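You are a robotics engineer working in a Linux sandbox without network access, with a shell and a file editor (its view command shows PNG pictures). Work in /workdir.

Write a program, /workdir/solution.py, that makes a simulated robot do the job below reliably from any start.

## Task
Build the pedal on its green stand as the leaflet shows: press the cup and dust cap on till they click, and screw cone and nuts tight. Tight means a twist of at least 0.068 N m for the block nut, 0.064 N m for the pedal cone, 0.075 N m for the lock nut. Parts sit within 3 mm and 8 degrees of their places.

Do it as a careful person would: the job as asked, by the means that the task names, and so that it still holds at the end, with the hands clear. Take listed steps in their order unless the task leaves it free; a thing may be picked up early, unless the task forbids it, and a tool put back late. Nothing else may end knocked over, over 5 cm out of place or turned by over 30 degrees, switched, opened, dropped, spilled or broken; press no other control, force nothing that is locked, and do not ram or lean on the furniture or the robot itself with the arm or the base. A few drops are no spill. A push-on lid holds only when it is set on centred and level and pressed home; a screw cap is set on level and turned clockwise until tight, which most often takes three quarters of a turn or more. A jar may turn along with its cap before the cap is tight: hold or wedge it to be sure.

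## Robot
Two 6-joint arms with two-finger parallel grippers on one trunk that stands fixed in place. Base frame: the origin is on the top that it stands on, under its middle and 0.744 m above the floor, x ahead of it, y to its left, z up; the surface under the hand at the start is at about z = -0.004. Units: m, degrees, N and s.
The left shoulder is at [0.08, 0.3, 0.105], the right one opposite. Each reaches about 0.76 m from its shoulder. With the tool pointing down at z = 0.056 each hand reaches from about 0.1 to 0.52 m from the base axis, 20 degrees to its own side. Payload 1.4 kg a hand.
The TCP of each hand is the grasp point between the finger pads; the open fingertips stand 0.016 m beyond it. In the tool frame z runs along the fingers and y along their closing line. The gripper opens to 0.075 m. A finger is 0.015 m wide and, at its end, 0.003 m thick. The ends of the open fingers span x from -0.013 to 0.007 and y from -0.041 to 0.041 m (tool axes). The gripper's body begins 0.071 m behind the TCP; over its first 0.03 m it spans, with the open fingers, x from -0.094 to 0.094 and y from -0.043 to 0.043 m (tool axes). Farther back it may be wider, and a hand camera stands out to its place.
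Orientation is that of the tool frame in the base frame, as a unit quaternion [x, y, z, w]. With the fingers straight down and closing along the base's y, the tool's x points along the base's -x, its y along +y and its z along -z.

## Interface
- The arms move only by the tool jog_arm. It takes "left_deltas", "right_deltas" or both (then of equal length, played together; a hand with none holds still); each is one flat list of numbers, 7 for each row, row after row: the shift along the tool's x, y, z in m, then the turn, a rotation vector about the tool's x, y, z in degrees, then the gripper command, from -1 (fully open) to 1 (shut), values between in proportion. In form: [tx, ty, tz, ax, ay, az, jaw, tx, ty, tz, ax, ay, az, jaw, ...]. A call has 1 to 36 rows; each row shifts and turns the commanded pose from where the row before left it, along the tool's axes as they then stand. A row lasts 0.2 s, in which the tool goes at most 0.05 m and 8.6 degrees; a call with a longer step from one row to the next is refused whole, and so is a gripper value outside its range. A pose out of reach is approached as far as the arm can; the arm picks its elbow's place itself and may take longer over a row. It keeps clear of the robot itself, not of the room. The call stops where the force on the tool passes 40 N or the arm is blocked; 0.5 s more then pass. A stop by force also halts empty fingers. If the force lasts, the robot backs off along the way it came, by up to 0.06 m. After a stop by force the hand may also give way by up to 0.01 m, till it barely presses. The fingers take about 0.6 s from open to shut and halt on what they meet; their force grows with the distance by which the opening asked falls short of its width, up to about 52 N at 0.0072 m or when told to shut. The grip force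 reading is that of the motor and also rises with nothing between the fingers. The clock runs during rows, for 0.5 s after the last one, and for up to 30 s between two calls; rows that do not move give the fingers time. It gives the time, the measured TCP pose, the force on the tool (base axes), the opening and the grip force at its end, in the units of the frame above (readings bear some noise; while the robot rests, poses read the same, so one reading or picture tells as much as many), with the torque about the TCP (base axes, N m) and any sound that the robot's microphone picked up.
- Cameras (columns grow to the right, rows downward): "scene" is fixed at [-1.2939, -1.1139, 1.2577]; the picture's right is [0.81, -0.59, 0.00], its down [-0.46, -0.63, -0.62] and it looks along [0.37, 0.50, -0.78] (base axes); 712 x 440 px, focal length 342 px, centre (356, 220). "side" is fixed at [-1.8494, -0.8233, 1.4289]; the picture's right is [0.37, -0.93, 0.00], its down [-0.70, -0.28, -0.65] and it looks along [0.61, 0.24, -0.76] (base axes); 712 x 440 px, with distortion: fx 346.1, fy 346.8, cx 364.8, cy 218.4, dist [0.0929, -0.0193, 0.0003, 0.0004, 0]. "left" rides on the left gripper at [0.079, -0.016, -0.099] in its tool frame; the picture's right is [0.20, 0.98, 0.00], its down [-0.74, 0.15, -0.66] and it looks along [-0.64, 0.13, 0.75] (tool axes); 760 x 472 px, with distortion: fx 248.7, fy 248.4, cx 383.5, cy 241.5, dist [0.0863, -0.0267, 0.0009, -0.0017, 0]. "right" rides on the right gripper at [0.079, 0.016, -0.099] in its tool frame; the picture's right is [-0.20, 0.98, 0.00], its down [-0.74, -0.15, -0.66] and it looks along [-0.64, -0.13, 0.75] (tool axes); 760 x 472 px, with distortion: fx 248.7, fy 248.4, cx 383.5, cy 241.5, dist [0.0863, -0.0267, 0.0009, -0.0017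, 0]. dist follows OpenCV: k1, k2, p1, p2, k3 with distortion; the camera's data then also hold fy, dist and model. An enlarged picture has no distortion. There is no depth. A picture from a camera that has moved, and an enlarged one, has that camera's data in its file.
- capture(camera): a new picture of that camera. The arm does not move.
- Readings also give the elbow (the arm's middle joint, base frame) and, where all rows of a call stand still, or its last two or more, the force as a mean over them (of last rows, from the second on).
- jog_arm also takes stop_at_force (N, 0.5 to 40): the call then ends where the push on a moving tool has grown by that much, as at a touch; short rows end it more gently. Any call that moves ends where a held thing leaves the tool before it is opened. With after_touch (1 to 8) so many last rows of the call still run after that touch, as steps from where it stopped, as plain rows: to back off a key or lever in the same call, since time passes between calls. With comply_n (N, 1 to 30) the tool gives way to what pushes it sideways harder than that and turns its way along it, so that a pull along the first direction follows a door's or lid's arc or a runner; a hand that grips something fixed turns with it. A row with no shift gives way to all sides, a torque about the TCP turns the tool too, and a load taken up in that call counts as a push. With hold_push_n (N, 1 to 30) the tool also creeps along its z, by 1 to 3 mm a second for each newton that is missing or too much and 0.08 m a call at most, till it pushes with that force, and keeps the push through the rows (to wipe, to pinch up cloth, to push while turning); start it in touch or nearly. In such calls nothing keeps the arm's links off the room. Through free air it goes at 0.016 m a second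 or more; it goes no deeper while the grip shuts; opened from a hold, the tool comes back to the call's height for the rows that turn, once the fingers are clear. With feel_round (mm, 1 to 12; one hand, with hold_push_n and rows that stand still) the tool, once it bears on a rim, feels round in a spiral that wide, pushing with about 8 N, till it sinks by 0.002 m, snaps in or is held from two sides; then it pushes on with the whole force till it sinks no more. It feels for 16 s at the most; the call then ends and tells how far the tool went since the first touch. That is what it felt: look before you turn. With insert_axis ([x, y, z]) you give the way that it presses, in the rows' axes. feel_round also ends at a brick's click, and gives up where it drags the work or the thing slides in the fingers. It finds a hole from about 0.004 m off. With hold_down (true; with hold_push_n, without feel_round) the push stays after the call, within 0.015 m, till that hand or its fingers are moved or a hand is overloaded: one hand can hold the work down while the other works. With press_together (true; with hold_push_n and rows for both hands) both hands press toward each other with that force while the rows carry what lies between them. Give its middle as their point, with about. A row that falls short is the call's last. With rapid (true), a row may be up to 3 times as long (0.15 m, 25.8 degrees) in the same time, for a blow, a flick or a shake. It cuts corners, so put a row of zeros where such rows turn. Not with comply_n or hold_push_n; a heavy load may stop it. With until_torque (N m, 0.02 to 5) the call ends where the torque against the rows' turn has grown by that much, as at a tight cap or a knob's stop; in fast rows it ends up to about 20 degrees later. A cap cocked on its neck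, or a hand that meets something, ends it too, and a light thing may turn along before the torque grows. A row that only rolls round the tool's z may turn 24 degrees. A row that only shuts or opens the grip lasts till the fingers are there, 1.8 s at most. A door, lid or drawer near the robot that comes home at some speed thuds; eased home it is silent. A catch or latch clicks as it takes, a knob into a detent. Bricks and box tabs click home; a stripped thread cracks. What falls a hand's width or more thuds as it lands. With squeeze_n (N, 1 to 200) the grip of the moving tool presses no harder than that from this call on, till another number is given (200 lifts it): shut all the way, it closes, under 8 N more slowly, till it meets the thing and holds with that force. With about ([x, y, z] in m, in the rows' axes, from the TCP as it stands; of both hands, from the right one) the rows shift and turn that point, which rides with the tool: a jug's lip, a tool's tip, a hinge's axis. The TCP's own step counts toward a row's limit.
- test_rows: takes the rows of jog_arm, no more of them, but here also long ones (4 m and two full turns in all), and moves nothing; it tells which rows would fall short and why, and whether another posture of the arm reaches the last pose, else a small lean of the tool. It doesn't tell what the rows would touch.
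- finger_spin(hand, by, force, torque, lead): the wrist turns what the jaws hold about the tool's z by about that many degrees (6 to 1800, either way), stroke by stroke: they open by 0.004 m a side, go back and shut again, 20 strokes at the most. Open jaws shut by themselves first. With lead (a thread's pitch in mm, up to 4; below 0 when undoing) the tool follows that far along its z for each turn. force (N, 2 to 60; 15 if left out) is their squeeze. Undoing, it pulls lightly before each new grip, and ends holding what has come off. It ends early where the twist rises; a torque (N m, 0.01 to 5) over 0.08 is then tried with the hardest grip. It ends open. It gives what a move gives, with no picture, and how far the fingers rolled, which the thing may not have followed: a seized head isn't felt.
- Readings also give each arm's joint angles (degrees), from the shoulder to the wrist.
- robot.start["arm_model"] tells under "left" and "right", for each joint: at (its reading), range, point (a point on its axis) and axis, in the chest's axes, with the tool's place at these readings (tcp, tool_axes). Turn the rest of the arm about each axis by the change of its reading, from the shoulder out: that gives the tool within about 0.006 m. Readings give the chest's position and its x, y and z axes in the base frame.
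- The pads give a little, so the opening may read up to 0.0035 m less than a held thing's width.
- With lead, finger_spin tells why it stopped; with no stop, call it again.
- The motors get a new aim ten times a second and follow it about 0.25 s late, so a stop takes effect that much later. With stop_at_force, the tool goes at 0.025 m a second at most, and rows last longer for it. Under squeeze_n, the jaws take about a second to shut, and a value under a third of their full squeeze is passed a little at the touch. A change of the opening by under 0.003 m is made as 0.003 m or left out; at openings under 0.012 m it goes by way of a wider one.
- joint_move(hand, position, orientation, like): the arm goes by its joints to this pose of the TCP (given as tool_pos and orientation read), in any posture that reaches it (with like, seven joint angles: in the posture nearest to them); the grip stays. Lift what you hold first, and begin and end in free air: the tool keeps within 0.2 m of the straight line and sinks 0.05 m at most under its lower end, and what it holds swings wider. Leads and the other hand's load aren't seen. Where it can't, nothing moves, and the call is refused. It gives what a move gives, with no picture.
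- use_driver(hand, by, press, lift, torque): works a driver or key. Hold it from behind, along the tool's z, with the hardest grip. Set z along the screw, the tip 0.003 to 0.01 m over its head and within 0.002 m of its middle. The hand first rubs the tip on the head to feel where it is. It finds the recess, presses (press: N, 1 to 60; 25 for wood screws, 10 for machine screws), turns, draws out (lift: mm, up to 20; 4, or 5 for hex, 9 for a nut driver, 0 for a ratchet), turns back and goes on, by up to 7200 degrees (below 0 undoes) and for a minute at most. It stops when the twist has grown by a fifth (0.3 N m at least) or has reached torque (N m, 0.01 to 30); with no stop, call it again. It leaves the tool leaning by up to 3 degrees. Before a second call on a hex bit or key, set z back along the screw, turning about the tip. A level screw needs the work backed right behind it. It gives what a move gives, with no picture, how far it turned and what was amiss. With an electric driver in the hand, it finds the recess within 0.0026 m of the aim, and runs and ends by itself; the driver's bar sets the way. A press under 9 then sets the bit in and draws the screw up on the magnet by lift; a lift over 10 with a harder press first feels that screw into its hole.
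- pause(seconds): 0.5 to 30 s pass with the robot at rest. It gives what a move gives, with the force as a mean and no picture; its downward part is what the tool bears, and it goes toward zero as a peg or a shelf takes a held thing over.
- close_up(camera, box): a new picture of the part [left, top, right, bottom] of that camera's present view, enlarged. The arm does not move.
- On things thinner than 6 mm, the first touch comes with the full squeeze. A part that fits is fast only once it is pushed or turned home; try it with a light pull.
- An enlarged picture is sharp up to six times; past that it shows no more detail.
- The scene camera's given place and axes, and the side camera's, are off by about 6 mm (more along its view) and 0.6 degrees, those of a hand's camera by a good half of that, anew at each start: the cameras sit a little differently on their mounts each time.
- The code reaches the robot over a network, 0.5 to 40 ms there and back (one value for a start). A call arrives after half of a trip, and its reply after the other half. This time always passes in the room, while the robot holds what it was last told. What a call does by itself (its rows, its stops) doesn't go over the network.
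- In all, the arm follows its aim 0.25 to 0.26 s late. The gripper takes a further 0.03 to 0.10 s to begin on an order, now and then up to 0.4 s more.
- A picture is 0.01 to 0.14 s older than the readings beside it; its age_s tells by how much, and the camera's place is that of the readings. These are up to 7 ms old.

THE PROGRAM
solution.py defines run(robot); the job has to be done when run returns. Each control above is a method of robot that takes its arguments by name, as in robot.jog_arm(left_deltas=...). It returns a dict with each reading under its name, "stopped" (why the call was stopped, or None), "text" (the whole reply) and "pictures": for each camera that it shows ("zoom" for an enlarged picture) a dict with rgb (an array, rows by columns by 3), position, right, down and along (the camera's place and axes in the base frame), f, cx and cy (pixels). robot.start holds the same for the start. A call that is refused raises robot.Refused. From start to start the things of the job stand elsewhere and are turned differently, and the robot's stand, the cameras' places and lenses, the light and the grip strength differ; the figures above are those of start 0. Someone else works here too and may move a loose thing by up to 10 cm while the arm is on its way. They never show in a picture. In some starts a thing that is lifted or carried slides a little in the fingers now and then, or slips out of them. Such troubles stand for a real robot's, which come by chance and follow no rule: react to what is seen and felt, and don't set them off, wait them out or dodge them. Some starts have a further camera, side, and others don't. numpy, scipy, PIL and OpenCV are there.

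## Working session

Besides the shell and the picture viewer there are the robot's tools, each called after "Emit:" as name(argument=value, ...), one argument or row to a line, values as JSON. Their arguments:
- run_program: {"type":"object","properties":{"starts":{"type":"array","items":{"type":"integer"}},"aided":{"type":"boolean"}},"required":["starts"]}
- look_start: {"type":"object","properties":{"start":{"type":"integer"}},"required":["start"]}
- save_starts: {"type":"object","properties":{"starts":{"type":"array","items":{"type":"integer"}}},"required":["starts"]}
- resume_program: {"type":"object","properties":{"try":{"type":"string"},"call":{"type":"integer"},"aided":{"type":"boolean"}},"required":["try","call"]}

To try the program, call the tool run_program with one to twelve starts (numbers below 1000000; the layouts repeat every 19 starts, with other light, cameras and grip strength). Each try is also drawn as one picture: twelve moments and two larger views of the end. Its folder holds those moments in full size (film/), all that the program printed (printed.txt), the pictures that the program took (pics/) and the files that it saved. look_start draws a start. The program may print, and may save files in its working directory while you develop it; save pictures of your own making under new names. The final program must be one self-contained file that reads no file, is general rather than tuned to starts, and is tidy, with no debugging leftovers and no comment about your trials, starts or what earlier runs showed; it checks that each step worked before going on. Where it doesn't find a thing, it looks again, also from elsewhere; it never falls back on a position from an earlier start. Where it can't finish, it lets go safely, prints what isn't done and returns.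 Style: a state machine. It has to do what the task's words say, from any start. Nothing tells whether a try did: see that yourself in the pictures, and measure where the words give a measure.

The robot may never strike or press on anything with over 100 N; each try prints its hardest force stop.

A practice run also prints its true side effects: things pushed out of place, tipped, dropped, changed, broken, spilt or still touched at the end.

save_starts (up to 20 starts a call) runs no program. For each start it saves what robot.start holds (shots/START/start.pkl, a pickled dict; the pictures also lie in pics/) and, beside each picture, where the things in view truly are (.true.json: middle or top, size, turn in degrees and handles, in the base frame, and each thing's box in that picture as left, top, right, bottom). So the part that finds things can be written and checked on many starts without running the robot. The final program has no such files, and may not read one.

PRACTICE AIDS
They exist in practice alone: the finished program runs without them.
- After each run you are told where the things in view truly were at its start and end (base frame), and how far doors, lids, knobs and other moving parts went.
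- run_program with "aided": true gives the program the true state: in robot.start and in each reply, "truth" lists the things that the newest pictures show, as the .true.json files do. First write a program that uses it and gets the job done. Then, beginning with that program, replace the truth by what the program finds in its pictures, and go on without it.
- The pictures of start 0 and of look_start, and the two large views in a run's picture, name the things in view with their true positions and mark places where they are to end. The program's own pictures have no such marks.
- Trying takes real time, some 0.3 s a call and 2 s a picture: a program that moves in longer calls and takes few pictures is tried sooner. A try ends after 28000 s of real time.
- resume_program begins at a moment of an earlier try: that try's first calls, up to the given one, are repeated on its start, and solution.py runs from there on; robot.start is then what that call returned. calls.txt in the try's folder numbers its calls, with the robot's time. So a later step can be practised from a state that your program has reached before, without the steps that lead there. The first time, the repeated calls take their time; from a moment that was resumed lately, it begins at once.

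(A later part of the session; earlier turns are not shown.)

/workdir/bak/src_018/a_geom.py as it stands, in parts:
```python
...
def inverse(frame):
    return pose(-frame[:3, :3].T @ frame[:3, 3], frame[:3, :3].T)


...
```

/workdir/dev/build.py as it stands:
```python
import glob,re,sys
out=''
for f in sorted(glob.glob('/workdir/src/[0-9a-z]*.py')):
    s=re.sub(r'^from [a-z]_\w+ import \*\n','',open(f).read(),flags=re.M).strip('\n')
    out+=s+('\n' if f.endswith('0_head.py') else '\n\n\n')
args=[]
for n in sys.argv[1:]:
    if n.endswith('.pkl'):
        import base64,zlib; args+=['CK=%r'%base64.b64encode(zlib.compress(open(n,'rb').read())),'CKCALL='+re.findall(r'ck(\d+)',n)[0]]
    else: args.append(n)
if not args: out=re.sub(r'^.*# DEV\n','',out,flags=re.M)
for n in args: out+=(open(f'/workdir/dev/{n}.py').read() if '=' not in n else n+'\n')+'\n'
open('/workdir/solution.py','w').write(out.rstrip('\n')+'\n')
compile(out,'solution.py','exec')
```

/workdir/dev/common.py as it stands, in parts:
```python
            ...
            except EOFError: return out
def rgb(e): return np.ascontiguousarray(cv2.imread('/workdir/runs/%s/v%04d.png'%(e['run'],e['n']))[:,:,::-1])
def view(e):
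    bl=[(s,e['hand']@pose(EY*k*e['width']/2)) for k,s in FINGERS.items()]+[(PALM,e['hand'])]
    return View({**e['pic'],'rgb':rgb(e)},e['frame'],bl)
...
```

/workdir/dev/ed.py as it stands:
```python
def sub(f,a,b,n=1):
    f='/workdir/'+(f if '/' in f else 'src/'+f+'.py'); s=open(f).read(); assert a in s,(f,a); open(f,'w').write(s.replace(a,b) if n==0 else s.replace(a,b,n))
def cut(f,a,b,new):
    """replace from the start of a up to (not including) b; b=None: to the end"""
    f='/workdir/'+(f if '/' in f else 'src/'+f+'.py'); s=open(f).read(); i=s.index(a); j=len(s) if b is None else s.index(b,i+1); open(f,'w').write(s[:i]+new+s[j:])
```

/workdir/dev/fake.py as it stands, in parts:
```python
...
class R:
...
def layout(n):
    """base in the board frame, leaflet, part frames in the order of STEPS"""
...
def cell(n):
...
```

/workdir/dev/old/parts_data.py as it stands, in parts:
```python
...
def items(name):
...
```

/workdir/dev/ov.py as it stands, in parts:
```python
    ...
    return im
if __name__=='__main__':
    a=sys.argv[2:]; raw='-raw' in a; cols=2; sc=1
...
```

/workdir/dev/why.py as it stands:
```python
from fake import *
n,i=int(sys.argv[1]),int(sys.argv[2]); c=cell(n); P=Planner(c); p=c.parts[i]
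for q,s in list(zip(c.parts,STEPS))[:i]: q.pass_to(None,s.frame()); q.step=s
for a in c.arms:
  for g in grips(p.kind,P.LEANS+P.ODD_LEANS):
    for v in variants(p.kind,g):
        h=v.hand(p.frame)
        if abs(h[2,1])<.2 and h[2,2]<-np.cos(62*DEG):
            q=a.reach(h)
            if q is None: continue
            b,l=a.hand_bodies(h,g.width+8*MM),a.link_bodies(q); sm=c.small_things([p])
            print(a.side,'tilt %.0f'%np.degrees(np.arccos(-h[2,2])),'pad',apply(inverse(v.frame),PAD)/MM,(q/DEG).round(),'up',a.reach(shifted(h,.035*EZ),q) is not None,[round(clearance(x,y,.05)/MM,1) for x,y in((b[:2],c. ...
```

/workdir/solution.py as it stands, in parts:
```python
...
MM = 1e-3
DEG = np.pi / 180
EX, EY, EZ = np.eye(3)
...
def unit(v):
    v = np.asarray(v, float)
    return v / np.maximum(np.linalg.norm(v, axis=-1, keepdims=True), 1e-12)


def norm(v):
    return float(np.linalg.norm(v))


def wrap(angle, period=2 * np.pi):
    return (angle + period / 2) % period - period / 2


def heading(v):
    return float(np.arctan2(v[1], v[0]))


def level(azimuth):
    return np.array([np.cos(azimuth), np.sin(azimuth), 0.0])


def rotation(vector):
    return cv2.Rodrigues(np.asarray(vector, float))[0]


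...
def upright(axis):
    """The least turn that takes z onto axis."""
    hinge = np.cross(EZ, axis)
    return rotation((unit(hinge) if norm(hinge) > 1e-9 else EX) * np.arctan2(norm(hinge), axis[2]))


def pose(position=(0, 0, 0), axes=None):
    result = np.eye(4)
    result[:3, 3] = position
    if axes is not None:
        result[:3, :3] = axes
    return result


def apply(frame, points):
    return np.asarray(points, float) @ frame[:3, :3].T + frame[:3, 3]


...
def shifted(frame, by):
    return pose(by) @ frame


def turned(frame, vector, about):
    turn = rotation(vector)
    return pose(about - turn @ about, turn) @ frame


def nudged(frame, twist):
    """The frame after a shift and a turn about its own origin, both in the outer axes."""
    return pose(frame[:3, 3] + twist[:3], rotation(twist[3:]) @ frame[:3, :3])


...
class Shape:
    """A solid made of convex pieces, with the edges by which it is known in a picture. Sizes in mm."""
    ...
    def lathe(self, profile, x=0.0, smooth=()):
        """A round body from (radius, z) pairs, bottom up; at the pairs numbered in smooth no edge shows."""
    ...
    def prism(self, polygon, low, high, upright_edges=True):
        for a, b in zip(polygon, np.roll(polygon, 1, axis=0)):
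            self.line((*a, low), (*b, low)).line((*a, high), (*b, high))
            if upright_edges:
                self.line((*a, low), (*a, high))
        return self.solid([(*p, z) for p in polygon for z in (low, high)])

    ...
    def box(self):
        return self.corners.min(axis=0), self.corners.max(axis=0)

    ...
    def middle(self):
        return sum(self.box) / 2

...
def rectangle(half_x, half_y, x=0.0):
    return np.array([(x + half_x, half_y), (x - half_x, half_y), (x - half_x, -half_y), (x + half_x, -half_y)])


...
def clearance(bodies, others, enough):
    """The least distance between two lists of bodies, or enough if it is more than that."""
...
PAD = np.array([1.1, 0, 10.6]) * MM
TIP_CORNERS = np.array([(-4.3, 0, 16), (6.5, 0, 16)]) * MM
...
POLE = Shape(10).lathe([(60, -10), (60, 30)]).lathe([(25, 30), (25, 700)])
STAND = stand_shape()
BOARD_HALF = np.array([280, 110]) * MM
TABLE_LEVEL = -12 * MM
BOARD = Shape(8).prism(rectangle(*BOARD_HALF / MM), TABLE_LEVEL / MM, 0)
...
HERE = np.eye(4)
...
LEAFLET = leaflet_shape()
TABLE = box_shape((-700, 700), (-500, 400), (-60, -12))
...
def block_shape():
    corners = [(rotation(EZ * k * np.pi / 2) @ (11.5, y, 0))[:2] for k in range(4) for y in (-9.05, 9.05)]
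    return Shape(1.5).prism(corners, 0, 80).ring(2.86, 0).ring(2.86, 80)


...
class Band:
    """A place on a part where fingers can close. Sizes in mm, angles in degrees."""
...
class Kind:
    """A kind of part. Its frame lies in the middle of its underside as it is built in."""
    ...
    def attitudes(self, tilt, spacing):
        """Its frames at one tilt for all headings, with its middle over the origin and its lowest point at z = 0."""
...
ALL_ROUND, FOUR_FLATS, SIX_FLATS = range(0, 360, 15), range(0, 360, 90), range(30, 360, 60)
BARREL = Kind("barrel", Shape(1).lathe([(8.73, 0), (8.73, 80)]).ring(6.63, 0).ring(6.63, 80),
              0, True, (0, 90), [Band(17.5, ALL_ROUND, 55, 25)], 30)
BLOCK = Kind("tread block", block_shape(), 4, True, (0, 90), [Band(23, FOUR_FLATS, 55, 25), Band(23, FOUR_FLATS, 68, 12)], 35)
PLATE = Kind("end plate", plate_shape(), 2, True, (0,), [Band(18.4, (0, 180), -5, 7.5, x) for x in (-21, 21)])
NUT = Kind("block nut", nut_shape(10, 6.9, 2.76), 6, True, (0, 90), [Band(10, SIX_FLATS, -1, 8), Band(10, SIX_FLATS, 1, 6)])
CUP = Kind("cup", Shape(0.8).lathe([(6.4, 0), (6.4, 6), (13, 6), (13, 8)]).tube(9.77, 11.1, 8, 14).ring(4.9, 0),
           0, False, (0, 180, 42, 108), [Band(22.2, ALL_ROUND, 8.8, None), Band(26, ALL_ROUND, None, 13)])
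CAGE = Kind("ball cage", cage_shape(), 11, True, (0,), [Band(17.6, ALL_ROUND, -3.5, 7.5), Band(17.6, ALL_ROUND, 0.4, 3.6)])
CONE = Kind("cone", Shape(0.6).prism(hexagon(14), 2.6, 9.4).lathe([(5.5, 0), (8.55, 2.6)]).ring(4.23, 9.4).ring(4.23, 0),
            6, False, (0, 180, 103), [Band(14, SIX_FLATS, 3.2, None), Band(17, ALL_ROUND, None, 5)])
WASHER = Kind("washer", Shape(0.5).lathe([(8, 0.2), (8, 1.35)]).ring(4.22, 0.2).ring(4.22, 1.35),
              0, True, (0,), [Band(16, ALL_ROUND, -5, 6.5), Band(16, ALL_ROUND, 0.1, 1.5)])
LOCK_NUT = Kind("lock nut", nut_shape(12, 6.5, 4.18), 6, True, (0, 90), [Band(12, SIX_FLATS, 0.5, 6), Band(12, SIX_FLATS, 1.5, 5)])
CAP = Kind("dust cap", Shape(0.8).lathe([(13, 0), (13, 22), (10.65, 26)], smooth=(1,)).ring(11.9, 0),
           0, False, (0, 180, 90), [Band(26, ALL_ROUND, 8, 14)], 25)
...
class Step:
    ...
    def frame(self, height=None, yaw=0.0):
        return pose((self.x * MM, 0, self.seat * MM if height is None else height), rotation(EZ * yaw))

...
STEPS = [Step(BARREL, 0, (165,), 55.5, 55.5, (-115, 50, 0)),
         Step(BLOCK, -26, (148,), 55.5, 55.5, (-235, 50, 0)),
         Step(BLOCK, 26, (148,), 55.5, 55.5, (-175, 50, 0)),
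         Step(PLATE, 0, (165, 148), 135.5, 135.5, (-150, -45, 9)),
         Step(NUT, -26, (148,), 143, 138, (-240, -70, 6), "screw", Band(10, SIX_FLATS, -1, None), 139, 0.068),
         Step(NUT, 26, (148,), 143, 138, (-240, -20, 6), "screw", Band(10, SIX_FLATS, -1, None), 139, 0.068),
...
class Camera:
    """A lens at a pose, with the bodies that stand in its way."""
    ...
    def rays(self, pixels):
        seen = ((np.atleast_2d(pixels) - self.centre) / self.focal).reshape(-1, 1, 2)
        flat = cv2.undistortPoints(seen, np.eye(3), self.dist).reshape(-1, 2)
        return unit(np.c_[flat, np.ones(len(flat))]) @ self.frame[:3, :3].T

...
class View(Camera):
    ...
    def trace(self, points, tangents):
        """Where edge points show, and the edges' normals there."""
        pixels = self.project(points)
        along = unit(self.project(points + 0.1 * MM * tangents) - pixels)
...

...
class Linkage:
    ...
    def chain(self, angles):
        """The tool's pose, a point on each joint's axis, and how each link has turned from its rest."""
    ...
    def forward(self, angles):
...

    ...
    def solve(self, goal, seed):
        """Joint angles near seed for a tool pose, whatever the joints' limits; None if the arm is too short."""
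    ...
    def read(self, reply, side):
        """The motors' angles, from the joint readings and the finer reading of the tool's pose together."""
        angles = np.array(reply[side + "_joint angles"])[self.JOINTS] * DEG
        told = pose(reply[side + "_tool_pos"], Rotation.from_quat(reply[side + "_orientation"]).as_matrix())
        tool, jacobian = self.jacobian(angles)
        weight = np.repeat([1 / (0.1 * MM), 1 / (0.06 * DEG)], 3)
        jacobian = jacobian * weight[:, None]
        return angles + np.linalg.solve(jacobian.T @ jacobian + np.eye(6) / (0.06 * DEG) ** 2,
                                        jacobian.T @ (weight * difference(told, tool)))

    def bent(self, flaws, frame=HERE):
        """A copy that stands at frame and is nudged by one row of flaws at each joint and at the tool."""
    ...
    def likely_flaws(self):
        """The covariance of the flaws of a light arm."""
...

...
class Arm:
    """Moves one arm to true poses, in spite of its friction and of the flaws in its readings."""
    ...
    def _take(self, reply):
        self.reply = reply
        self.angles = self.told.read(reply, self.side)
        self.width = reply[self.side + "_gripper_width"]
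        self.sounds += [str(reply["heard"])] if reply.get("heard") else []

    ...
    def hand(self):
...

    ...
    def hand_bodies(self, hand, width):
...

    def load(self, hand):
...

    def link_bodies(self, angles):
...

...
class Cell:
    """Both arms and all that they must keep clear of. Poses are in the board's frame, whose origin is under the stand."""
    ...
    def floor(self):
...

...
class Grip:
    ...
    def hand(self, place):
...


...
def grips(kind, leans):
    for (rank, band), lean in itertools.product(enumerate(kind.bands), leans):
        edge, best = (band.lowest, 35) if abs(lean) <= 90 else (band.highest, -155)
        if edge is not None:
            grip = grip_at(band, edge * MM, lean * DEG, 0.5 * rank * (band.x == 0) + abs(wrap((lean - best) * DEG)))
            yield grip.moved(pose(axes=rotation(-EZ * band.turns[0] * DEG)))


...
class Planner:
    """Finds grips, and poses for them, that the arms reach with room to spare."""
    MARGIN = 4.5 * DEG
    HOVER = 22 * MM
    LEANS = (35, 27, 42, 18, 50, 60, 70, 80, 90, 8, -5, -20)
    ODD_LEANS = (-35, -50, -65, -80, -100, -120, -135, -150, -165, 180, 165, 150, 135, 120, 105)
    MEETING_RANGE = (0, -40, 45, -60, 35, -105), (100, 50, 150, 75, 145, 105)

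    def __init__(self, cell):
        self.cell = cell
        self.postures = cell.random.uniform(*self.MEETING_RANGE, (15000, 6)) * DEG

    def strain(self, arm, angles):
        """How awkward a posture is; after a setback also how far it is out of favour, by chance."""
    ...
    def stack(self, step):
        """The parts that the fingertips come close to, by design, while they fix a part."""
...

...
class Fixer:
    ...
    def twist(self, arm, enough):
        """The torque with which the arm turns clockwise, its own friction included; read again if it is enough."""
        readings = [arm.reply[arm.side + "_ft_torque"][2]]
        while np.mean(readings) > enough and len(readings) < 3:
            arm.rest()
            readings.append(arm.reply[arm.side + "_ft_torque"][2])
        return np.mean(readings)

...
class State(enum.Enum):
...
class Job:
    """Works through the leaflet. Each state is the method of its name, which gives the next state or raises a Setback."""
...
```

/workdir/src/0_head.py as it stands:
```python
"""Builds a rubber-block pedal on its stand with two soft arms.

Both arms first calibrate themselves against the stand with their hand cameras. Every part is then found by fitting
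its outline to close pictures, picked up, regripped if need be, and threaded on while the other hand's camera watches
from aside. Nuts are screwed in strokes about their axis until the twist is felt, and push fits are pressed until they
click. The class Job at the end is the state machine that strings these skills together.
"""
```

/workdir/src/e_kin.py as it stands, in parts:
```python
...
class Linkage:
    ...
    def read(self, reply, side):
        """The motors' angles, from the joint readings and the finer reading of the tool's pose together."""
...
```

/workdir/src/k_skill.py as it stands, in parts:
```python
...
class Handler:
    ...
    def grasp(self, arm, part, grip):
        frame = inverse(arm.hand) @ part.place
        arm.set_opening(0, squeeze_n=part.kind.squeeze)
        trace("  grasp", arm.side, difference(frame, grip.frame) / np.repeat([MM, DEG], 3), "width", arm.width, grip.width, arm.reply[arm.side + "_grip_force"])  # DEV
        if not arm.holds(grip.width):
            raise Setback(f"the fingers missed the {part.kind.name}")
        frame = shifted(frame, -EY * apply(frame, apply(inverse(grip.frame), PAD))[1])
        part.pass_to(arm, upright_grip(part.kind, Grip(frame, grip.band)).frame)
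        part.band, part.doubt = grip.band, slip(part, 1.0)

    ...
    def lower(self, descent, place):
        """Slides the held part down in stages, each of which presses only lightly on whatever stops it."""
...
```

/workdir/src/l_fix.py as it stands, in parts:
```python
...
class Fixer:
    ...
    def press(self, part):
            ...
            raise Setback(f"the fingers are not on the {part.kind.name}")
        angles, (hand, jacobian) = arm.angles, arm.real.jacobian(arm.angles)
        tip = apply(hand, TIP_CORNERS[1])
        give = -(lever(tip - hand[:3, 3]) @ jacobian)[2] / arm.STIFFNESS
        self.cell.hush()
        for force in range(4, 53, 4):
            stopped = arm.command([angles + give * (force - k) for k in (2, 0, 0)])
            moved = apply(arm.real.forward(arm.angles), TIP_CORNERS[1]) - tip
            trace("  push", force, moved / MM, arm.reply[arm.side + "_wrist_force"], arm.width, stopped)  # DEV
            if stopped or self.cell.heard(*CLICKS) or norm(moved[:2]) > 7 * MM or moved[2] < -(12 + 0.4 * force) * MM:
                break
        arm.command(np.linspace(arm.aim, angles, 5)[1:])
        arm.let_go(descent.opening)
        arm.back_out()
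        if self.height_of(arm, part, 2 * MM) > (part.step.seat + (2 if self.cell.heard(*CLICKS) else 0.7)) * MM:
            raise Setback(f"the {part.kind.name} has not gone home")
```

```bash
cd /workdir/dev; python3 - <<'E'
from ed import *
sub('j_plan','0.5 * rank * (band.x == 0)','0.5 * rank * (kind is not PLATE)')
sub('c_kit','''BLOCK = Kind("tread block", block_shape(), 4, True, (0, 90), [Band(23, FOUR_FLATS, 55, 25), Band(23, FOUR_FLATS, 68, 12)], 35)''',
'''BLOCK = Kind("tread block", block_shape(), 4, True, (0, 90),
             [Band(23, FOUR_FLATS, 55, 25), Band(23, FOUR_FLATS, 68, 12), Band(23, FOUR_FLATS, 60, 20, -5)], 35)''')
sub('j_plan','ODD_LEANS = (-35, -50, -65, -80, -100, -120, -135,','ODD_LEANS = (-35, -50, -65, -80, -100, -115, -125, -135,')
sub('j_plan','180, 165, 150, 135, 120, 105)','180, 165, 150, 135, 125, 115, 105)')
E
python3 plans.py 14
cat > rec.py <<'E'
import pickle,time,os,traceback
np.set_printoptions(precision=2,suppress=True,linewidth=170)
JOB=[None]; COUNT=[0]
class Stop(BaseException): pass
def _wrap():
    look=Arm.look
    def logged(self,points=None,*a,**k):
        v=look(self,points,*a,**k); c=JOB[0].cell; v.n=self.robot.pics-1
        e=dict(n=v.n,side=self.side,frame=v.frame,hand=self.hand,width=self.width,angles=self.angles,clock=self.reply['clock'],pic=dict(f=v.focal[0],fy=v.focal[1],cx=v.centre[0]+.5,cy=v.centre[1]+.5,dist=v.dist),truth=self.robot.truth,call=self.robot.calls,arms=[(a.hand,a.width,a.mount,a.real.chain(a.angles)[1]) for a in c.arms],parts=[(p.kind.name,None if p.frame is None else p.place,bool(p.holder)) for p in c.parts])
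        with open('views.pkl','ab') as f: pickle.dump(e,f)
        return v
    Arm.look=logged
_wrap()
class Spy:
    def __init__(s,robot): s.r=robot; s.start=robot.start; s.Refused=robot.Refused; s.truth=robot.start.get('truth'); s.calls=s.pics=0; s.clock=0; s.t0=time.time()
    def __getattr__(s,n):
        def call(**k):
            if time.time()-s.t0>globals().get('WALL_LIMIT',9000) or s.clock>globals().get('SIM_LIMIT',1e9): raise Stop
            r=getattr(s.r,n)(**k); s.calls+=1; s.pics+=n in('capture','close_up'); s.clock=r.get('clock',s.clock)
            if r.get('pictures'): s.truth=r.get('truth')
            odd={k:v for k,v in r.items() if v and k in('heard','stopped')}
            if odd: trace('  !!',s.calls,n,odd)
            return r
        return call
def note(*a): r=JOB[0].cell.arms[0].robot; trace('[%d %.0fs %.0fw %.0fc p%d]'%(r.calls,r.clock,time.time()-r.t0,time.process_time(),r.pics),*a)
def watch(job,state,trouble=None):
    if trouble is not None:
        note('SETBACK',state.name,repr(trouble))
        if not isinstance(trouble,Setback): trace(traceback.format_exc())
    else:
        if state is State.DECIDE: checkpoint(job)
        note('==',state.name,job.steps[0].kind.name if job.steps else '')
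class _P(pickle.Pickler):
    def persistent_id(s,o):
        if isinstance(o,Spy): return 'robot'
        if isinstance(o,Step): return 'STEPS[%d]'%STEPS.index(o)
        if isinstance(o,Band): return repr(o)
        if isinstance(o,State): return 'State.'+o.name
        if isinstance(o,(Shape,Kind)):
            for k,v in globals().items():
                if v is o and k.isupper(): return k
        if isinstance(o,type) and globals().get(o.__name__) is o and o.__module__==Arm.__module__: return o.__name__
def checkpoint(job):
    c=job.cell; keep=c._hands,c.postures,job.planner.postures; c._hands={}; c.postures=job.planner.postures=None
    for a in c.arms: a.reply={k:v for k,v in a.reply.items() if k not in('pictures','truth')}; a.lens={**a.lens,'rgb':np.zeros((472,760,0))}
    with open('ck%d.pkl'%c.arms[0].robot.calls,'wb') as f: _P(f).dump(job)
    c._hands,c.postures,job.planner.postures=keep
def unpack(data,robot):
    import io
    class U(pickle.Unpickler):
        def persistent_load(s,k): return robot if k=='robot' else eval(k)
    job=U(io.BytesIO(data)).load(); r=np.random.default_rng(0)
    job.cell.postures=r.uniform(*Cell.POSTURE_RANGE,(12000,6))*DEG; job.planner.postures=r.uniform(*Planner.MEETING_RANGE,(15000,6))*DEG
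    return job
def tweak(job,robot): pass
def run(robot):
    import base64,zlib
    robot=Spy(robot)
    if 'CK' in globals(): job=unpack(zlib.decompress(base64.b64decode(CK)),robot); job.first=State.DECIDE; robot.calls=CKCALL
    else: job=Job(robot)
    JOB[0]=job; job.troubles=Exception; tweak(job,robot)
    try: job.run()
    except Stop: note('TIME UP'); print('dev limit at',job.steps[0].kind.name)
    note('END')
E
cat > sim.py <<'E'
"""stand-in robot: sim.py N [seed] [trouble] -> runs solution.py (built with rec) in /tmp/sim_N"""
from fake import *
from scipy.spatial import ConvexHull
COL={BARREL:(200,205,215),BLOCK:(48,45,45),PLATE:(205,205,210),NUT:(215,200,90),CUP:(190,195,205),CAGE:(215,215,225),CONE:(60,60,66),WASHER:(200,95,60),LOCK_NUT:(200,205,215),CAP:(200,205,215)}
HOLES={BARREL:[(6.63,0,0),(6.63,80,0)],BLOCK:[(2.86,0,0),(2.86,80,0)],PLATE:[(r,z,x) for r,x in((2.9,-26),(6.85,0),(2.9,26)) for z in(.15,2.35)],NUT:[(2.76,0,0),(2.76,6.9,0)],CUP:[(4.9,0,0)],CAGE:[(4.5,1.65,0),(4.5,2.35,0)],CONE:[(4.23,0,0),(4.23,9.4,0)],WASHER:[(4.22,.2,0),(4.22,1.35,0)],LOCK_NUT:[(4.18,0,0),(4.18,6.5,0)],CAP:[(11.9,0,0)]}
_F={}
def faces(shape):
    if id(shape) not in _F:
        out=[]
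        for h in shape.pieces:
            for eq in np.unique(h.equations.round(5),axis=0):
                P=h.points[np.abs(h.points@eq[:3]+eq[3])<3e-5]
                if len(P)<3: continue
                L=(P-P.mean(0))@upright(eq[:3]); out.append((P[np.argsort(np.arctan2(L[:,1],L[:,0]))],eq[:3],1))
        for k,H in HOLES.items():
            if k.shape is shape:
                for r,z,x in H:
                    s=1 if z*MM>shape.middle[2] else -1
                    out.append((np.array([r*level(a)+(x,0,z+.05*s) for a in np.arange(24)*np.pi/12])*MM,EZ*s,.35))
        _F[id(shape)]=out,np.array([f[0][0] for f in out]),np.array([f[1] for f in out])
    return _F[id(shape)]
def render(bodies,cam,f,cx,cy,W,H):
    im=np.zeros((H,W,3),np.uint8); im[:]=(80,105,105); zb=np.zeros((H,W),np.float32); back=inverse(cam); light=unit([.45,-.6,.65])
    U=((np.arange(W)-cx)/f).astype(np.float32); V=((np.arange(H)-cy)/f).astype(np.float32)
    for shape,F,col in bodies:
        T=back@F; m=apply(T,shape.middle); r=shape.radius
        if m[2]<-r or m[0]-U[-1]*m[2]>r*np.hypot(1,U[-1]) or U[0]*m[2]-m[0]>r*np.hypot(1,U[0]) or m[1]-V[-1]*m[2]>r*np.hypot(1,V[-1]) or V[0]*m[2]-m[1]>r*np.hypot(1,V[0]): continue
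        fs,P0,N=faces(shape); Nc=N@T[:3,:3].T; D=(apply(T,P0)*Nc).sum(1)
        for i in np.nonzero(D<-1e-6)[0]:
            P=apply(T,fs[i][0])
            if P[:,2].min()<.01:
                Q=[]
                for a,b in zip(P,np.roll(P,-1,0)):
                    if a[2]>=.01: Q.append(a)
                    if (a[2]<.01)!=(b[2]<.01): Q.append(a+(b-a)*(.01-a[2])/(b[2]-a[2]))
                if len(Q)<3: continue
                P=np.array(Q)
            px=P[:,:2]/P[:,2:]*f+(cx,cy); x0,y0=np.maximum(np.floor(px.min(0)),0).astype(int); x1,y1=np.minimum(np.ceil(px.max(0))+1,(W,H)).astype(int)
            if x1<=x0 or y1<=y0: continue
            mask=np.zeros((y1-y0,x1-x0),np.uint8); cv2.fillConvexPoly(mask,np.round((px-(x0,y0))*16).astype(np.int32),1,8,4)
            n=(Nc[i]/D[i]).astype(np.float32); w=np.minimum(n[0]*U[x0:x1]+(n[1]*V[y0:y1]+n[2])[:,None],np.float32(1/P[:,2].min()))
            sel=(mask>0)&(w>zb[y0:y1,x0:x1]); np.copyto(zb[y0:y1,x0:x1],w,where=sel)
            im[y0:y1,x0:x1][sel]=np.clip(np.array(col)*fs[i][2]*(.72+.42*(F[:3,:3]@N[i])@light),0,255)
    return im
class Thing:
    def __init__(s,kind,F): s.kind,s.F,s.on,s.hold,s.fast,s.tight=kind,F,None,{},False,False
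class Sim:
    class Refused(Exception): pass
    def __init__(s,n,seed,trouble):
        s.start=R(n).start; s.base,s.leaflet,F=layout(n); s.things=[Thing(st.kind,f) for st,f in zip(STEPS,F)]; s.rng=r=np.random.default_rng(seed); s.clock=0; s.trouble=trouble; s.n=0; s.A={}; s.heard=None; s.events=0
        s.noise=r.normal(0,2,(472,760,3)).astype(np.float32); s.maps=None
        for side in('left','right'):
            a=Arm(s,side); fl=r.multivariate_normal(np.zeros(42),a.told.likely_flaws()).reshape(7,6)*.8; fl[0]*=(.05,.05,.05,.5,.5,.6); fl[6]*=.3
            a.real=a.told.bent(fl,s.base); a.mount0=pose(a.told_eye,a.mount[:3,:3]); a.mount=nudged(a.mount,r.normal(0,1,6)*np.repeat([2*MM,.25*DEG],3)); a.cmd=a.told.forward(a.angles); a.sq=50; a.tz=0; s.A[side]=a
        s.dead=np.array([.45,.7,.9,1,.8,.8])*DEG
    def reply(s,stopped=None):
        r=dict(stopped=stopped,clock=s.clock,text='',pictures={})
        if s.heard: r['heard'],s.heard=s.heard,None
        for k,a in s.A.items():
            T=a.told.forward(a.angles)
            r.update({k+'_tool_pos':T[:3,3].round(4),k+'_orientation':Rotation.from_matrix(T[:3,:3]).as_quat().round(3),k+'_joint angles':np.insert(a.angles/DEG,2,0).round(1),k+'_gripper_width':round(a.width,4),k+'_grip_force':a.sq,k+'_wrist_force':[0,0,0],k+'_ft_torque':[0,0,.1+a.tz+s.rng.normal(0,.02)]})
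        return r
    def axis_of(s,t):
        low=apply(t.F,[(0,0,0),(0,0,t.kind.height)]); low=low[low[:,2].argmin()]
        return next((st for st in STEPS if st.kind is t.kind and abs(t.F[2,2])>.9 and norm(low[:2]-(st.x*MM,0))<.0045 and .04<low[2]<st.mouths[-1]*MM+.001),None)
    def fall(s,t):
        st=s.axis_of(t)
        if st: t.on=st; t.F=st.frame(st.rest*MM,0 if t.kind is PLATE else heading(t.F[:3,0])+s.rng.normal(0,.02)); return
        m=apply(t.F,t.kind.shape.middle); tilt=np.degrees(np.arccos(np.clip(abs(t.F[2,2]) if t.kind.reversible else t.F[2,2],-1,1))); tilt=min(t.kind.rests,key=lambda x:abs(x-tilt))
        if m[2]>.09: s.heard='thud'; tilt=s.rng.choice(t.kind.rests)
        while m[2]>.09 and (abs(m[0])<.09 and abs(m[1])<.075 or abs(m[0])>.33 or not -.2<m[1]<.09): m[:2]=m[:2]*.9+s.rng.normal(0,.03,2)
        k=2 if tilt%180 else 0; A=max(t.kind.attitudes(tilt,2*DEG),key=lambda A:np.cos((heading(A[:3,k])-heading(t.F[:3,k]))*((1+t.kind.reversible) if k else t.kind.folds)))
        t.F=shifted(A,(m[0],m[1],0 if (np.abs(m[:2])<BOARD_HALF).all() else TABLE_LEVEL)); trace('SIM fell',t.kind.name,m.round(3),tilt)
    def row(s,k,opening):
        a=s.A[k]; aim=a.told.solve(a.cmd,a.aim); before=a.hand
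        if aim is not None: a.aim=aim
        d=a.aim-a.angles; mv=np.abs(d)>s.dead; a.angles=np.where(mv,a.aim-np.sign(d)*(s.dead-np.abs(s.rng.normal(0,.12,6))*DEG),a.angles); H=a.hand; s.clock+=.2; a.tz=0
        held=next((t for t in s.things if k in t.hold),None)
        if held and opening>a.width+.001:
            del held.hold[k]
            if not held.hold and not held.on: s.fall(held)
            held=None
        if not held:
            old,a.width=a.width,opening
            for t in s.things:
                T=inverse(H)@t.F
                if opening<old and norm(apply(T,t.kind.shape.middle))<.08:
                    G=np.array([(x,y,z) for x,z in((-4,15.5),(1,15.5),(6,15.5),(1,13),(1,10.6),(6,11),(-4,10),(-8,10),(3,9),(-2,12),(3,12),(-1,9),(1,6)) for y in np.arange(-20,20,.25)])*MM; Q=apply(inverse(T),G)
                    ins=np.any([(Q@h[:,:3].T+h[:,3]).max(1)<.0002 for h in t.kind.shape.hulls],0); y=G[ins,1]
                    if len(y)>1 and np.ptp(y)>opening+.001:
                        a.width=np.ptp(y)-.0008; t.z0=H[2,3]; t.hold[k]=shifted(T,-EY*(y.max()+y.min())/2)
                        if np.abs(y).max()>old/2+.001: trace('SIM finger hit',t.kind.name,y.min(),y.max(),old)
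                if t.on and t.kind is CAP and opening<.002 and not t.fast and norm(apply(H,TIP_CORNERS[1])-(0,0,.16))<.007: t.fast=True; t.F=t.on.frame(); s.heard='snap'
        elif held.on:
            st=held.on; z,yaw=held.F[2,3],heading(held.F[:3,0])
            if H[2,3]>held.z0+.006 and not held.fast and z>st.rest*MM-.0005: held.on=None
            elif st.fixing=='screw':
                turn=wrap(heading(H[:3,1])-heading(before[:3,1]))
                if z>st.seat*MM: held.F=st.frame(z+turn/2/np.pi*MM,yaw+turn)
                else: a.tz=.0055*a.sq; held.tight|=a.sq>20
            elif st.fixing=='press' and H[2,3]<held.z0-.009 and not held.fast: held.fast=True; held.F=st.frame(); s.heard='snap'
        elif len(held.hold)==1:
            if s.trouble and norm(H[:3,3]-before[:3,3])>.015:
                u=s.rng.random()
                if u<.012: trace('SIM slide',held.kind.name); held.hold[k]=turned(shifted(held.hold[k],-H[2,:3]*(1,0,1)*.002),EY*s.rng.normal(0,.12),PAD)
                if u>.993: held.hold.clear(); s.fall(held); a.width=opening; return 'the held thing left the tool'
            held.F=H@held.hold[k]
        if s.trouble and s.events<2 and s.clock>400 and s.rng.random()<.0005:
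            loose=[t for t in s.things if t.kind in(BLOCK,CUP,CAP) and not t.on and not t.hold]
            if loose:
                t=loose[0]
                for _ in range(99):
                    F=shifted(t.F,.07*level(s.rng.uniform(0,7)))
                    if (np.abs(F[:2,3])<BOARD_HALF-.02).all()==(np.abs(t.F[:2,3])<BOARD_HALF).all() and F[1,3]<.1 and clearance([(t.kind.shape,shifted(F,EZ*.003))],[(BOARD,HERE)],.01)>0 and clearance([(t.kind.shape,F)],[(STAND,HERE)]+[(u.kind.shape,u.F) for u in s.things if u is not t],.02)>.015: t.F=F; s.events+=1; trace('SIM moved',t.kind.name,F[:3,3]); break
    def jog_arm(s,left_deltas=None,right_deltas=None,squeeze_n=None,rapid=False):
        k='left' if left_deltas else 'right'; a=s.A[k]; rows=np.reshape(left_deltas or right_deltas,(-1,7)); a.sq=squeeze_n or a.sq; s.clock+=.5
        if len(rows)>36 or np.linalg.norm(rows[:,:3],axis=1).max()>.05 or np.linalg.norm(rows[:,3:6],axis=1).max()>8.6 or np.abs(rows[:,6]).max()>1 or not np.isfinite(rows).all(): raise s.Refused('rows')
        json.dumps([left_deltas,right_deltas,squeeze_n])
        for r in rows:
            a.cmd=a.cmd@pose(r[:3],rotation(r[3:6]*DEG)); stop=s.row(k,(1-r[6])/2*.075)
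            if stop:
                for b in s.A.values(): b.cmd=b.told.forward(b.angles)
                return s.reply(stop)
        return s.reply()
    def joint_move(s,hand,position,orientation,like):
        a=s.A[hand]; a.cmd=pose(position,Rotation.from_quat(orientation).as_matrix()); s.row(hand,0 if any(hand in t.hold for t in s.things) else a.width); s.clock+=.5; return s.reply()
    def pause(s,seconds): s.clock+=seconds; return s.reply()
    def scene(s,k):
        B=[(TABLE,HERE,(135,98,72)),(BOARD,HERE,(172,150,115)),(STAND,HERE,(175,180,185)),(GREEN,HERE,(50,100,70)),(LEAFLET,s.leaflet,(215,205,195)),(POLE,s.base,(40,40,40))]+[(t.kind.shape,t.F,COL[t.kind]) for t in s.things]
        for j,a in s.A.items():
            B+=[(sh,F,(52,48,46)) for sh,F in a.hand_bodies(a.hand,a.width)[:3+(j!=k)]+(a.link_bodies(a.angles) if j!=k else [])]
        return B
    def picture(s,k,im,name,**lens):
        a=s.A[k]; C=a.told.forward(a.angles)@a.mount0; s.n+=1
        im=np.clip(cv2.GaussianBlur(im,(0,0),.7)+s.noise,0,255).astype(np.uint8); cv2.imwrite('pics/%04d.jpg'%s.n,im[:,:,::-1])
        return dict(text='',stopped=None,pictures={name:dict(rgb=im,position=C[:3,3],right=C[:3,0],down=C[:3,1],along=C[:3,2],**lens)})
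    def capture(s,camera):
        a=s.A[camera]; L=a.lens
        if s.maps is None:
            r=Camera(L,HERE).rays(np.stack(np.meshgrid(np.arange(760.),np.arange(472.)),-1).reshape(-1,2)); s.maps=(r[:,:2]/r[:,2:]*400+(640,420)).reshape(472,760,2).astype(np.float32)
        im=cv2.remap(cv2.GaussianBlur(render(s.scene(camera),a.hand@a.mount,400,640,420,1280,840),(0,0),.6),s.maps,None,cv2.INTER_LINEAR)
        return s.picture(camera,im,camera,**{q:L[q] for q in('f','fy','cx','cy','dist')})
    def close_up(s,camera,box):
        a=s.A[camera]; L=a.lens; z=760/(box[2]-box[0]); f,cx,cy=L['f']*z,(L['cx']-box[0])*z,(L['cy']-box[1])*z
        if not(0<=box[0]<box[2]<=760 and 0<=box[1]<box[3]<=472): raise s.Refused('box')
        return s.picture(camera,render(s.scene(camera),a.hand@a.mount,f,cx-.5,cy-.5,760,472),'zoom',f=f,cx=cx,cy=cy)
GREEN=Shape(9).prism(rectangle(54.75,39.75),2.5,18.65).lathe([(16.05,18.6),(16.05,34.15)]).prism(rectangle(4.95,11.75,29),18.6,52.65).prism(rectangle(4.95,11.75,-29),18.6,52.65)
if __name__=='__main__':
    n,seed,trouble=([int(x) for x in sys.argv[1:]]+[0,0])[:3]; d=f'/workdir/runs/sim{n}'; os.system(f'rm -rf {d}; mkdir -p {d}/pics'); os.chdir(d)
    import importlib.util
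    spec=importlib.util.spec_from_file_location('solution','/workdir/solution.py'); m=sys.modules['solution']=importlib.util.module_from_spec(spec); spec.loader.exec_module(m)
    s=Sim(n,seed,trouble); t=time.time(); m.run(s); print('clock',s.clock,'wall',time.time()-t,[(t.kind.name,round(t.F[2,3]/MM,1),t.fast or t.tight) for t in s.things])
E
python3 - <<'E'
from ed import *
cut('dev/common.py','def rgb(e)','def view(e)','''_PICS={}
def rgb(e):
    f='/workdir/runs/%s/v%04d.png'%(e['run'],e['n'])
    if not os.path.exists(f):
        if e['run'] not in _PICS: _PICS[e['run']]=sorted((x for x in glob.glob('/workdir/runs/%s/pics/*g'%e['run']) if not os.path.basename(x).startswith('000_')),key=lambda x:int(os.path.basename(x).split('.')[0].split('_')[0]))
        f=_PICS[e['run']][e['n']]
    return np.ascontiguousarray(cv2.imread(f)[:,:,::-1])
''')
E
cd ..
python3 dev/build.py rec; export OMP_NUM_THREADS=1 OPENBLAS_NUM_THREADS=1; cd dev; (timeout 240 python3 sim.py 18 > /tmp/s18.txt 2>&1 & timeout 240 python3 sim.py 15 > /tmp/s15.txt 2>&1; wait); for n in 18 15; do tail -5 /tmp/s$n.txt; grep -E '^\[|Error|SIM' ../runs/sim$n/log.txt | tail -40; done
```

```text
14 barrel l35(0.4) | block l35(2.8) | block l125(3.5) H>r-130(1.0) 21s | plate l8(1.3) H>r-145(0.9) | nut l35(0.1) T:l14/110 | nut l35(0.1) T:l21/140 | cup l35(0.1) P:l20 | cage l35(0.6) | cone l35(0.0) T:l21/130 | washer l35(0.3) | nut l35(0.1) T:l21/120 | cap l35(0.0) P:l20
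FINISH: The truth value of an array with more than one element is ambiguous. Use a.any() or a.all()
FINISH: The truth value of an array with more than one element is ambiguous. Use a.any() or a.all()
FINISH: The truth value of an array with more than one element is ambiguous. Use a.any() or a.all()
Not done: barrel, tread block, tread block, end plate, block nut, block nut, cup, ball cage, cone, washer, lock nut, dust cap
clock 11.4 wall 0.26926374435424805 [('barrel', np.float64(0.0), False), ('tread block', np.float64(0.0), False), ('tread block', np.float64(-12.0), False), ('end plate', np.float64(9.0), False), ('block nut', np.float64(6.0), False), ('block nut', np.float64(6.0), False), ('cup', np.float64(0.0), False), ('ball cage', np.float64(8.0), False), ('cone', np.float64(5.0), False), ('washer', np.float64(9.0), False), ('lock nut', np.float64(6.0), False), ('dust cap', np.float64(0.0), False)]
[1 2s 0w 0c p0] SETBACK SET_UP ValueError('The truth value of an array with more than one element is ambiguous. Use a.any() or a.all()')
ValueError: The truth value of an array with more than one element is ambiguous. Use a.any() or a.all()
[1 2s 0w 0c p0] == RECOVER barrel
[1 2s 0w 0c p0] == SET_UP barrel
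[2 2s 0w 0c p0] SETBACK SET_UP ValueError('The truth value of an array with more than one element is ambiguous. Use a.any() or a.all()')
ValueError: The truth value of an array with more than one element is ambiguous. Use a.any() or a.all()
[2 2s 0w 0c p0] == RECOVER barrel
[2 2s 0w 0c p0] == SET_UP barrel
[3 3s 0w 0c p0] SETBACK SET_UP ValueError('The truth value of an array with more than one element is ambiguous. Use a.any() or a.all()')
ValueError: The truth value of an array with more than one element is ambiguous. Use a.any() or a.all()
[3 3s 0w 0c p0] == RECOVER barrel
[3 3s 0w 0c p0] == SET_UP barrel
[4 4s 0w 1c p0] SETBACK SET_UP ValueError('The truth value of an array with more than one element is ambiguous. Use a.any() or a.all()')
ValueError: The truth value of an array with more than one element is ambiguous. Use a.any() or a.all()
[4 4s 0w 1c p0] == RECOVER barrel
[4 4s 0w 1c p0] == SET_UP barrel
[5 5s 0w 1c p0] SETBACK SET_UP ValueError('The truth value of an array with more than one element is ambiguous. Use a.any() or a.all()')
ValueError: The truth value of an array with more than one element is ambiguous. Use a.any() or a.all()
[5 5s 0w 1c p0] == RECOVER barrel
[5 5s 0w 1c p0] == SET_UP barrel
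[6 5s 0w 1c p0] SETBACK SET_UP ValueError('The truth value of an array with more than one element is ambiguous. Use a.any() or a.all()')
ValueError: The truth value of an array with more than one element is ambiguous. Use a.any() or a.all()
[6 5s 0w 1c p0] == RECOVER barrel
[6 5s 0w 1c p0] == SET_UP barrel
[7 6s 0w 1c p0] SETBACK SET_UP ValueError('The truth value of an array with more than one element is ambiguous. Use a.any() or a.all()')
ValueError: The truth value of an array with more than one element is ambiguous. Use a.any() or a.all()
[7 6s 0w 1c p0] == RECOVER barrel
[7 6s 0w 1c p0] == SET_UP barrel
[8 7s 0w 1c p0] SETBACK SET_UP ValueError('The truth value of an array with more than one element is ambiguous. Use a.any() or a.all()')
ValueError: The truth value of an array with more than one element is ambiguous. Use a.any() or a.all()
[8 7s 0w 1c p0] == RECOVER barrel
[8 7s 0w 1c p0] == SET_UP barrel
[9 7s 0w 1c p0] SETBACK SET_UP ValueError('The truth value of an array with more than one element is ambiguous. Use a.any() or a.all()')
ValueError: The truth value of an array with more than one element is ambiguous. Use a.any() or a.all()
[9 7s 0w 1c p0] == RECOVER barrel
[9 7s 0w 1c p0] == SET_UP barrel
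[10 8s 0w 1c p0] SETBACK SET_UP ValueError('The truth value of an array with more than one element is ambiguous. Use a.any() or a.all()')
ValueError: The truth value of an array with more than one element is ambiguous. Use a.any() or a.all()
[10 8s 0w 1c p0] == FINISH barrel
[16 11s 0w 1c p0] END
FINISH: The truth value of an array with more than one element is ambiguous. Use a.any() or a.all()
FINISH: The truth value of an array with more than one element is ambiguous. Use a.any() or a.all()
FINISH: The truth value of an array with more than one element is ambiguous. Use a.any() or a.all()
Not done: barrel, tread block, tread block, end plate, block nut, block nut, cup, ball cage, cone, washer, lock nut, dust cap
clock 11.2 wall 0.30632567405700684 [('barrel', np.float64(0.0), False), ('tread block', np.float64(0.0), False), ('tread block', np.float64(-12.0), False), ('end plate', np.float64(9.0), False), ('block nut', np.float64(6.0), False), ('block nut', np.float64(6.0), False), ('cup', np.float64(2.0), False), ('ball cage', np.float64(8.0), False), ('cone', np.float64(5.0), False), ('washer', np.float64(9.0), False), ('lock nut', np.float64(6.0), False), ('dust cap', np.float64(1.0), False)]
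[1 1s 0w 0c p0] SETBACK SET_UP ValueError('The truth value of an array with more than one element is ambiguous. Use a.any() or a.all()')
ValueError: The truth value of an array with more than one element is ambiguous. Use a.any() or a.all()
[1 1s 0w 0c p0] == RECOVER barrel
[1 1s 0w 0c p0] == SET_UP barrel
[2 2s 0w 1c p0] SETBACK SET_UP ValueError('The truth value of an array with more than one element is ambiguous. Use a.any() or a.all()')
ValueError: The truth value of an array with more than one element is ambiguous. Use a.any() or a.all()
[2 2s 0w 1c p0] == RECOVER barrel
[2 2s 0w 1c p0] == SET_UP barrel
[3 3s 0w 1c p0] SETBACK SET_UP ValueError('The truth value of an array with more than one element is ambiguous. Use a.any() or a.all()')
ValueError: The truth value of an array with more than one element is ambiguous. Use a.any() or a.all()
[3 3s 0w 1c p0] == RECOVER barrel
[3 3s 0w 1c p0] == SET_UP barrel
[4 4s 0w 1c p0] SETBACK SET_UP ValueError('The truth value of an array with more than one element is ambiguous. Use a.any() or a.all()')
ValueError: The truth value of an array with more than one element is ambiguous. Use a.any() or a.all()
[4 4s 0w 1c p0] == RECOVER barrel
[4 4s 0w 1c p0] == SET_UP barrel
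[5 4s 0w 1c p0] SETBACK SET_UP ValueError('The truth value of an array with more than one element is ambiguous. Use a.any() or a.all()')
ValueError: The truth value of an array with more than one element is ambiguous. Use a.any() or a.all()
[5 4s 0w 1c p0] == RECOVER barrel
[5 4s 0w 1c p0] == SET_UP barrel
[6 5s 0w 1c p0] SETBACK SET_UP ValueError('The truth value of an array with more than one element is ambiguous. Use a.any() or a.all()')
ValueError: The truth value of an array with more than one element is ambiguous. Use a.any() or a.all()
[6 5s 0w 1c p0] == RECOVER barrel
[6 5s 0w 1c p0] == SET_UP barrel
[7 6s 0w 1c p0] SETBACK SET_UP ValueError('The truth value of an array with more than one element is ambiguous. Use a.any() or a.all()')
ValueError: The truth value of an array with more than one element is ambiguous. Use a.any() or a.all()
[7 6s 0w 1c p0] == RECOVER barrel
[7 6s 0w 1c p0] == SET_UP barrel
[8 6s 0w 1c p0] SETBACK SET_UP ValueError('The truth value of an array with more than one element is ambiguous. Use a.any() or a.all()')
ValueError: The truth value of an array with more than one element is ambiguous. Use a.any() or a.all()
[8 6s 0w 1c p0] == RECOVER barrel
[8 6s 0w 1c p0] == SET_UP barrel
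[9 7s 0w 1c p0] SETBACK SET_UP ValueError('The truth value of an array with more than one element is ambiguous. Use a.any() or a.all()')
ValueError: The truth value of an array with more than one element is ambiguous. Use a.any() or a.all()
[9 7s 0w 1c p0] == RECOVER barrel
[9 7s 0w 1c p0] == SET_UP barrel
[10 8s 0w 1c p0] SETBACK SET_UP ValueError('The truth value of an array with more than one element is ambiguous. Use a.any() or a.all()')
ValueError: The truth value of an array with more than one element is ambiguous. Use a.any() or a.all()
[10 8s 0w 1c p0] == FINISH barrel
[16 11s 0w 1c p0] END
```

```bash
cd /workdir/dev; cat > st <<'E'
#!/usr/bin/env python3
"""st RUN..: one line per step: states with their durations, setbacks, sounds"""
import sys,re,glob
for pat in sys.argv[1:]:
  for d in sorted(glob.glob('/workdir/runs/'+pat)):
    print('#',d.split('/')[-1]); out='';t0=None;seen=set();L=open(d+'/log.txt').read().split('\n');last=''
    for i,l in enumerate(L):
        m=re.match(r'\[(\d+) (\d+)s (\d+)w (\d+)c p(\d+)\] (.*)',l)
        if m:
            t=int(m[2]); w=m[6]; last=l.split(']')[0]+']'
            if t0 is not None: out+='%d'%(t-t0); t0=None
            if w.startswith('== NEXT'): print(w[13:],out,last); out=''
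            elif w.startswith('== DECIDE'): pass
            elif w.startswith('=='): out+=' '+w.split()[1].lower()[:5]; t0=t
            else: out+=' <%s p%s>'%(re.sub(r"SETBACK \w+ |Setback\(|\)$|'",'',w)[:75],m[5])
        elif l.startswith('  !!'): out+='!'+('snap' if 'snap' in l else 'thud' if 'thud' in l else 'left' if 'left the tool' in l else l[5:70])+' '
        elif l.startswith('SIM'): out+='{%s}'%l[4:22]
        elif re.match(r'[\w.]*(Error|error|Refused|StopIt)',l) and l not in seen: seen.add(l); print('\n'.join(x[:170] for x in L[i-7:i+1] if '^^' not in x))
    print(out[:600],last)
E
chmod +x st; ./st sim18 | head -8
```

```text
# sim18
  File "/workdir/solution.py", line 967, in command
    self._take(self.robot.jog_arm(**deltas, **options))
  File "/workdir/solution.py", line 2595, in call
    odd={k:v for k,v in r.items() if v and k in('heard','stopped')}
                                     ^
ValueError: The truth value of an array with more than one element is ambiguous. Use a.any() or a.all()
 set_u2 <ValueError(The truth value of an array with more than one element is ambigu p0> recov0 set_u0 <ValueError(The truth value of an array with more than one element is ambigu p0> recov0 set_u1 <ValueError(The truth value of an array with more than one element is ambigu p0> recov0 set_u1 <ValueError(The truth value of an array with more than one element is ambigu p0> recov0 set_u1 <ValueError(The truth value of an array with more than one element is ambigu p0> recov0 set_u0 <ValueError(The truth value of an array with more than one element is ambigu p0> recov0 set_u1 <ValueError(The truth  [16 11s 0w 1c p0]
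```

```bash
cd /workdir/dev; sed -i "s/if v and k in('heard','stopped')}/if k in('heard','stopped') and v}/" rec.py
cat > go <<'E'
#!/bin/bash
# go SECONDS "N seed trouble" "N seed trouble": two stand-in runs
export OMP_NUM_THREADS=1 OPENBLAS_NUM_THREADS=1; cd /workdir/dev; T=$1; shift
for a in "$@"; do n=${a%% *}; timeout $T python3 sim.py $a > /tmp/s$n.txt 2>&1 & done; wait
for a in "$@"; do n=${a%% *}; ./st sim$n; tail -1 /tmp/s$n.txt | sed 's/np.float64//g' | cut -c1-500; done
E
chmod +x go; python3 build.py rec; ./go 400 18 15
```

```text
# sim18
barrel  set_u123 find29 pick15 put_o29 check0 [142 196s 58w 57c p70]
tread block  pick23 put_o42 check0 [198 261s 72w 71c p90]
tread block  pick21 put_o34 check0 [246 316s 86w 85c p110]
end plate  pick36 put_o23 check0 [313 375s 96w 94c p136]
block nut  pick23 put_o21 check0 fix223 [489 642s 122w 120c p178]
block nut  pick19 put_o19 check0 fix249 [686 929s 152w 151c p229]
cup  pick33 put_o20 check0 fix8 <the cup does not show on the pedal p252> recov4 check17 fix!snap 33 [789 1044s 173w 172c p262]
ball cage  pick25 put_o24 check15 [841 1108s 189w 187c p279]
cone  pick38 put_o29 check0 fix257 [1063 1432s 223w 221c p328]
washer  pick34 put_o17 check0 [1119 1483s 237w 235c p348]
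lock nut  pick23 put_o15 check0 fix239 [1301 1760s 267w 265c p392]
dust cap  pick19 put_o28 check0 fix!snap 25 [1380 1832s 285w 282c p423]
 finis11 <END p423> [1389 1843s 285w 283c p423]
clock 1843.0000000002053 wall 284.73978090286255 [('barrel', (55.5), False), ('tread block', (55.5), False), ('tread block', (55.5), False), ('end plate', (135.5), False), ('block nut', (138.0), np.True_), ('block nut', (138.0), np.True_), ('cup', (132.0), True), ('ball cage', (141.0), False), ('cone', (144.7), np.True_), ('washer', (154.6), False), ('lock nut', (156.5), np.True_), ('dust cap', (140.2), True)]
# sim15
barrel  set_u128 find48 pick34 put_o40 check0 [184 250s 63w 61c p78]
tread block  pick37 put_o38 check0 [252 325s 77w 75c p98]
tread block  pick35 put_o39 check0 [325 399s 89w 87c p120]
end plate  pick28 put_o0 regri29 put_o38 check0 [406 494s 111w 110c p150]
 pick21 put_o18 check0 fix161 <the fingers are not on the block nut p184> recov5 check0 fix18 <the block nut does not show on the pedal p191> recov9 check0 fix17 <the block nut does not show on the pedal p199> recov4 check0 fix19 <the block nut does not show on the pedal p206> recov4 check0 fix18 <the block nut does not show on the pedal p213> recov11 check0 fix19 <the block nut does not show on the pedal p221> recov4 check0 fix17 <the block nut does not show on the pedal p228> recov5 check0 fix20 <the block nut does not show on the pedal p235> recov9 check0 fix18 <the block nut does not show  [719 926s 178w 176c p250]
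clock 925.7000000000563 wall 178.22628545761108 [('barrel', (55.5), False), ('tread block', (55.5), False), ('tread block', (55.5), False), ('end plate', (135.5), False), ('block nut', (139.9), False), ('block nut', (6.0), False), ('cup', (2.0), False), ('ball cage', (8.0), False), ('cone', (5.0), False), ('washer', (9.0), False), ('lock nut', (6.0), False), ('dust cap', (1.0), False)]
```

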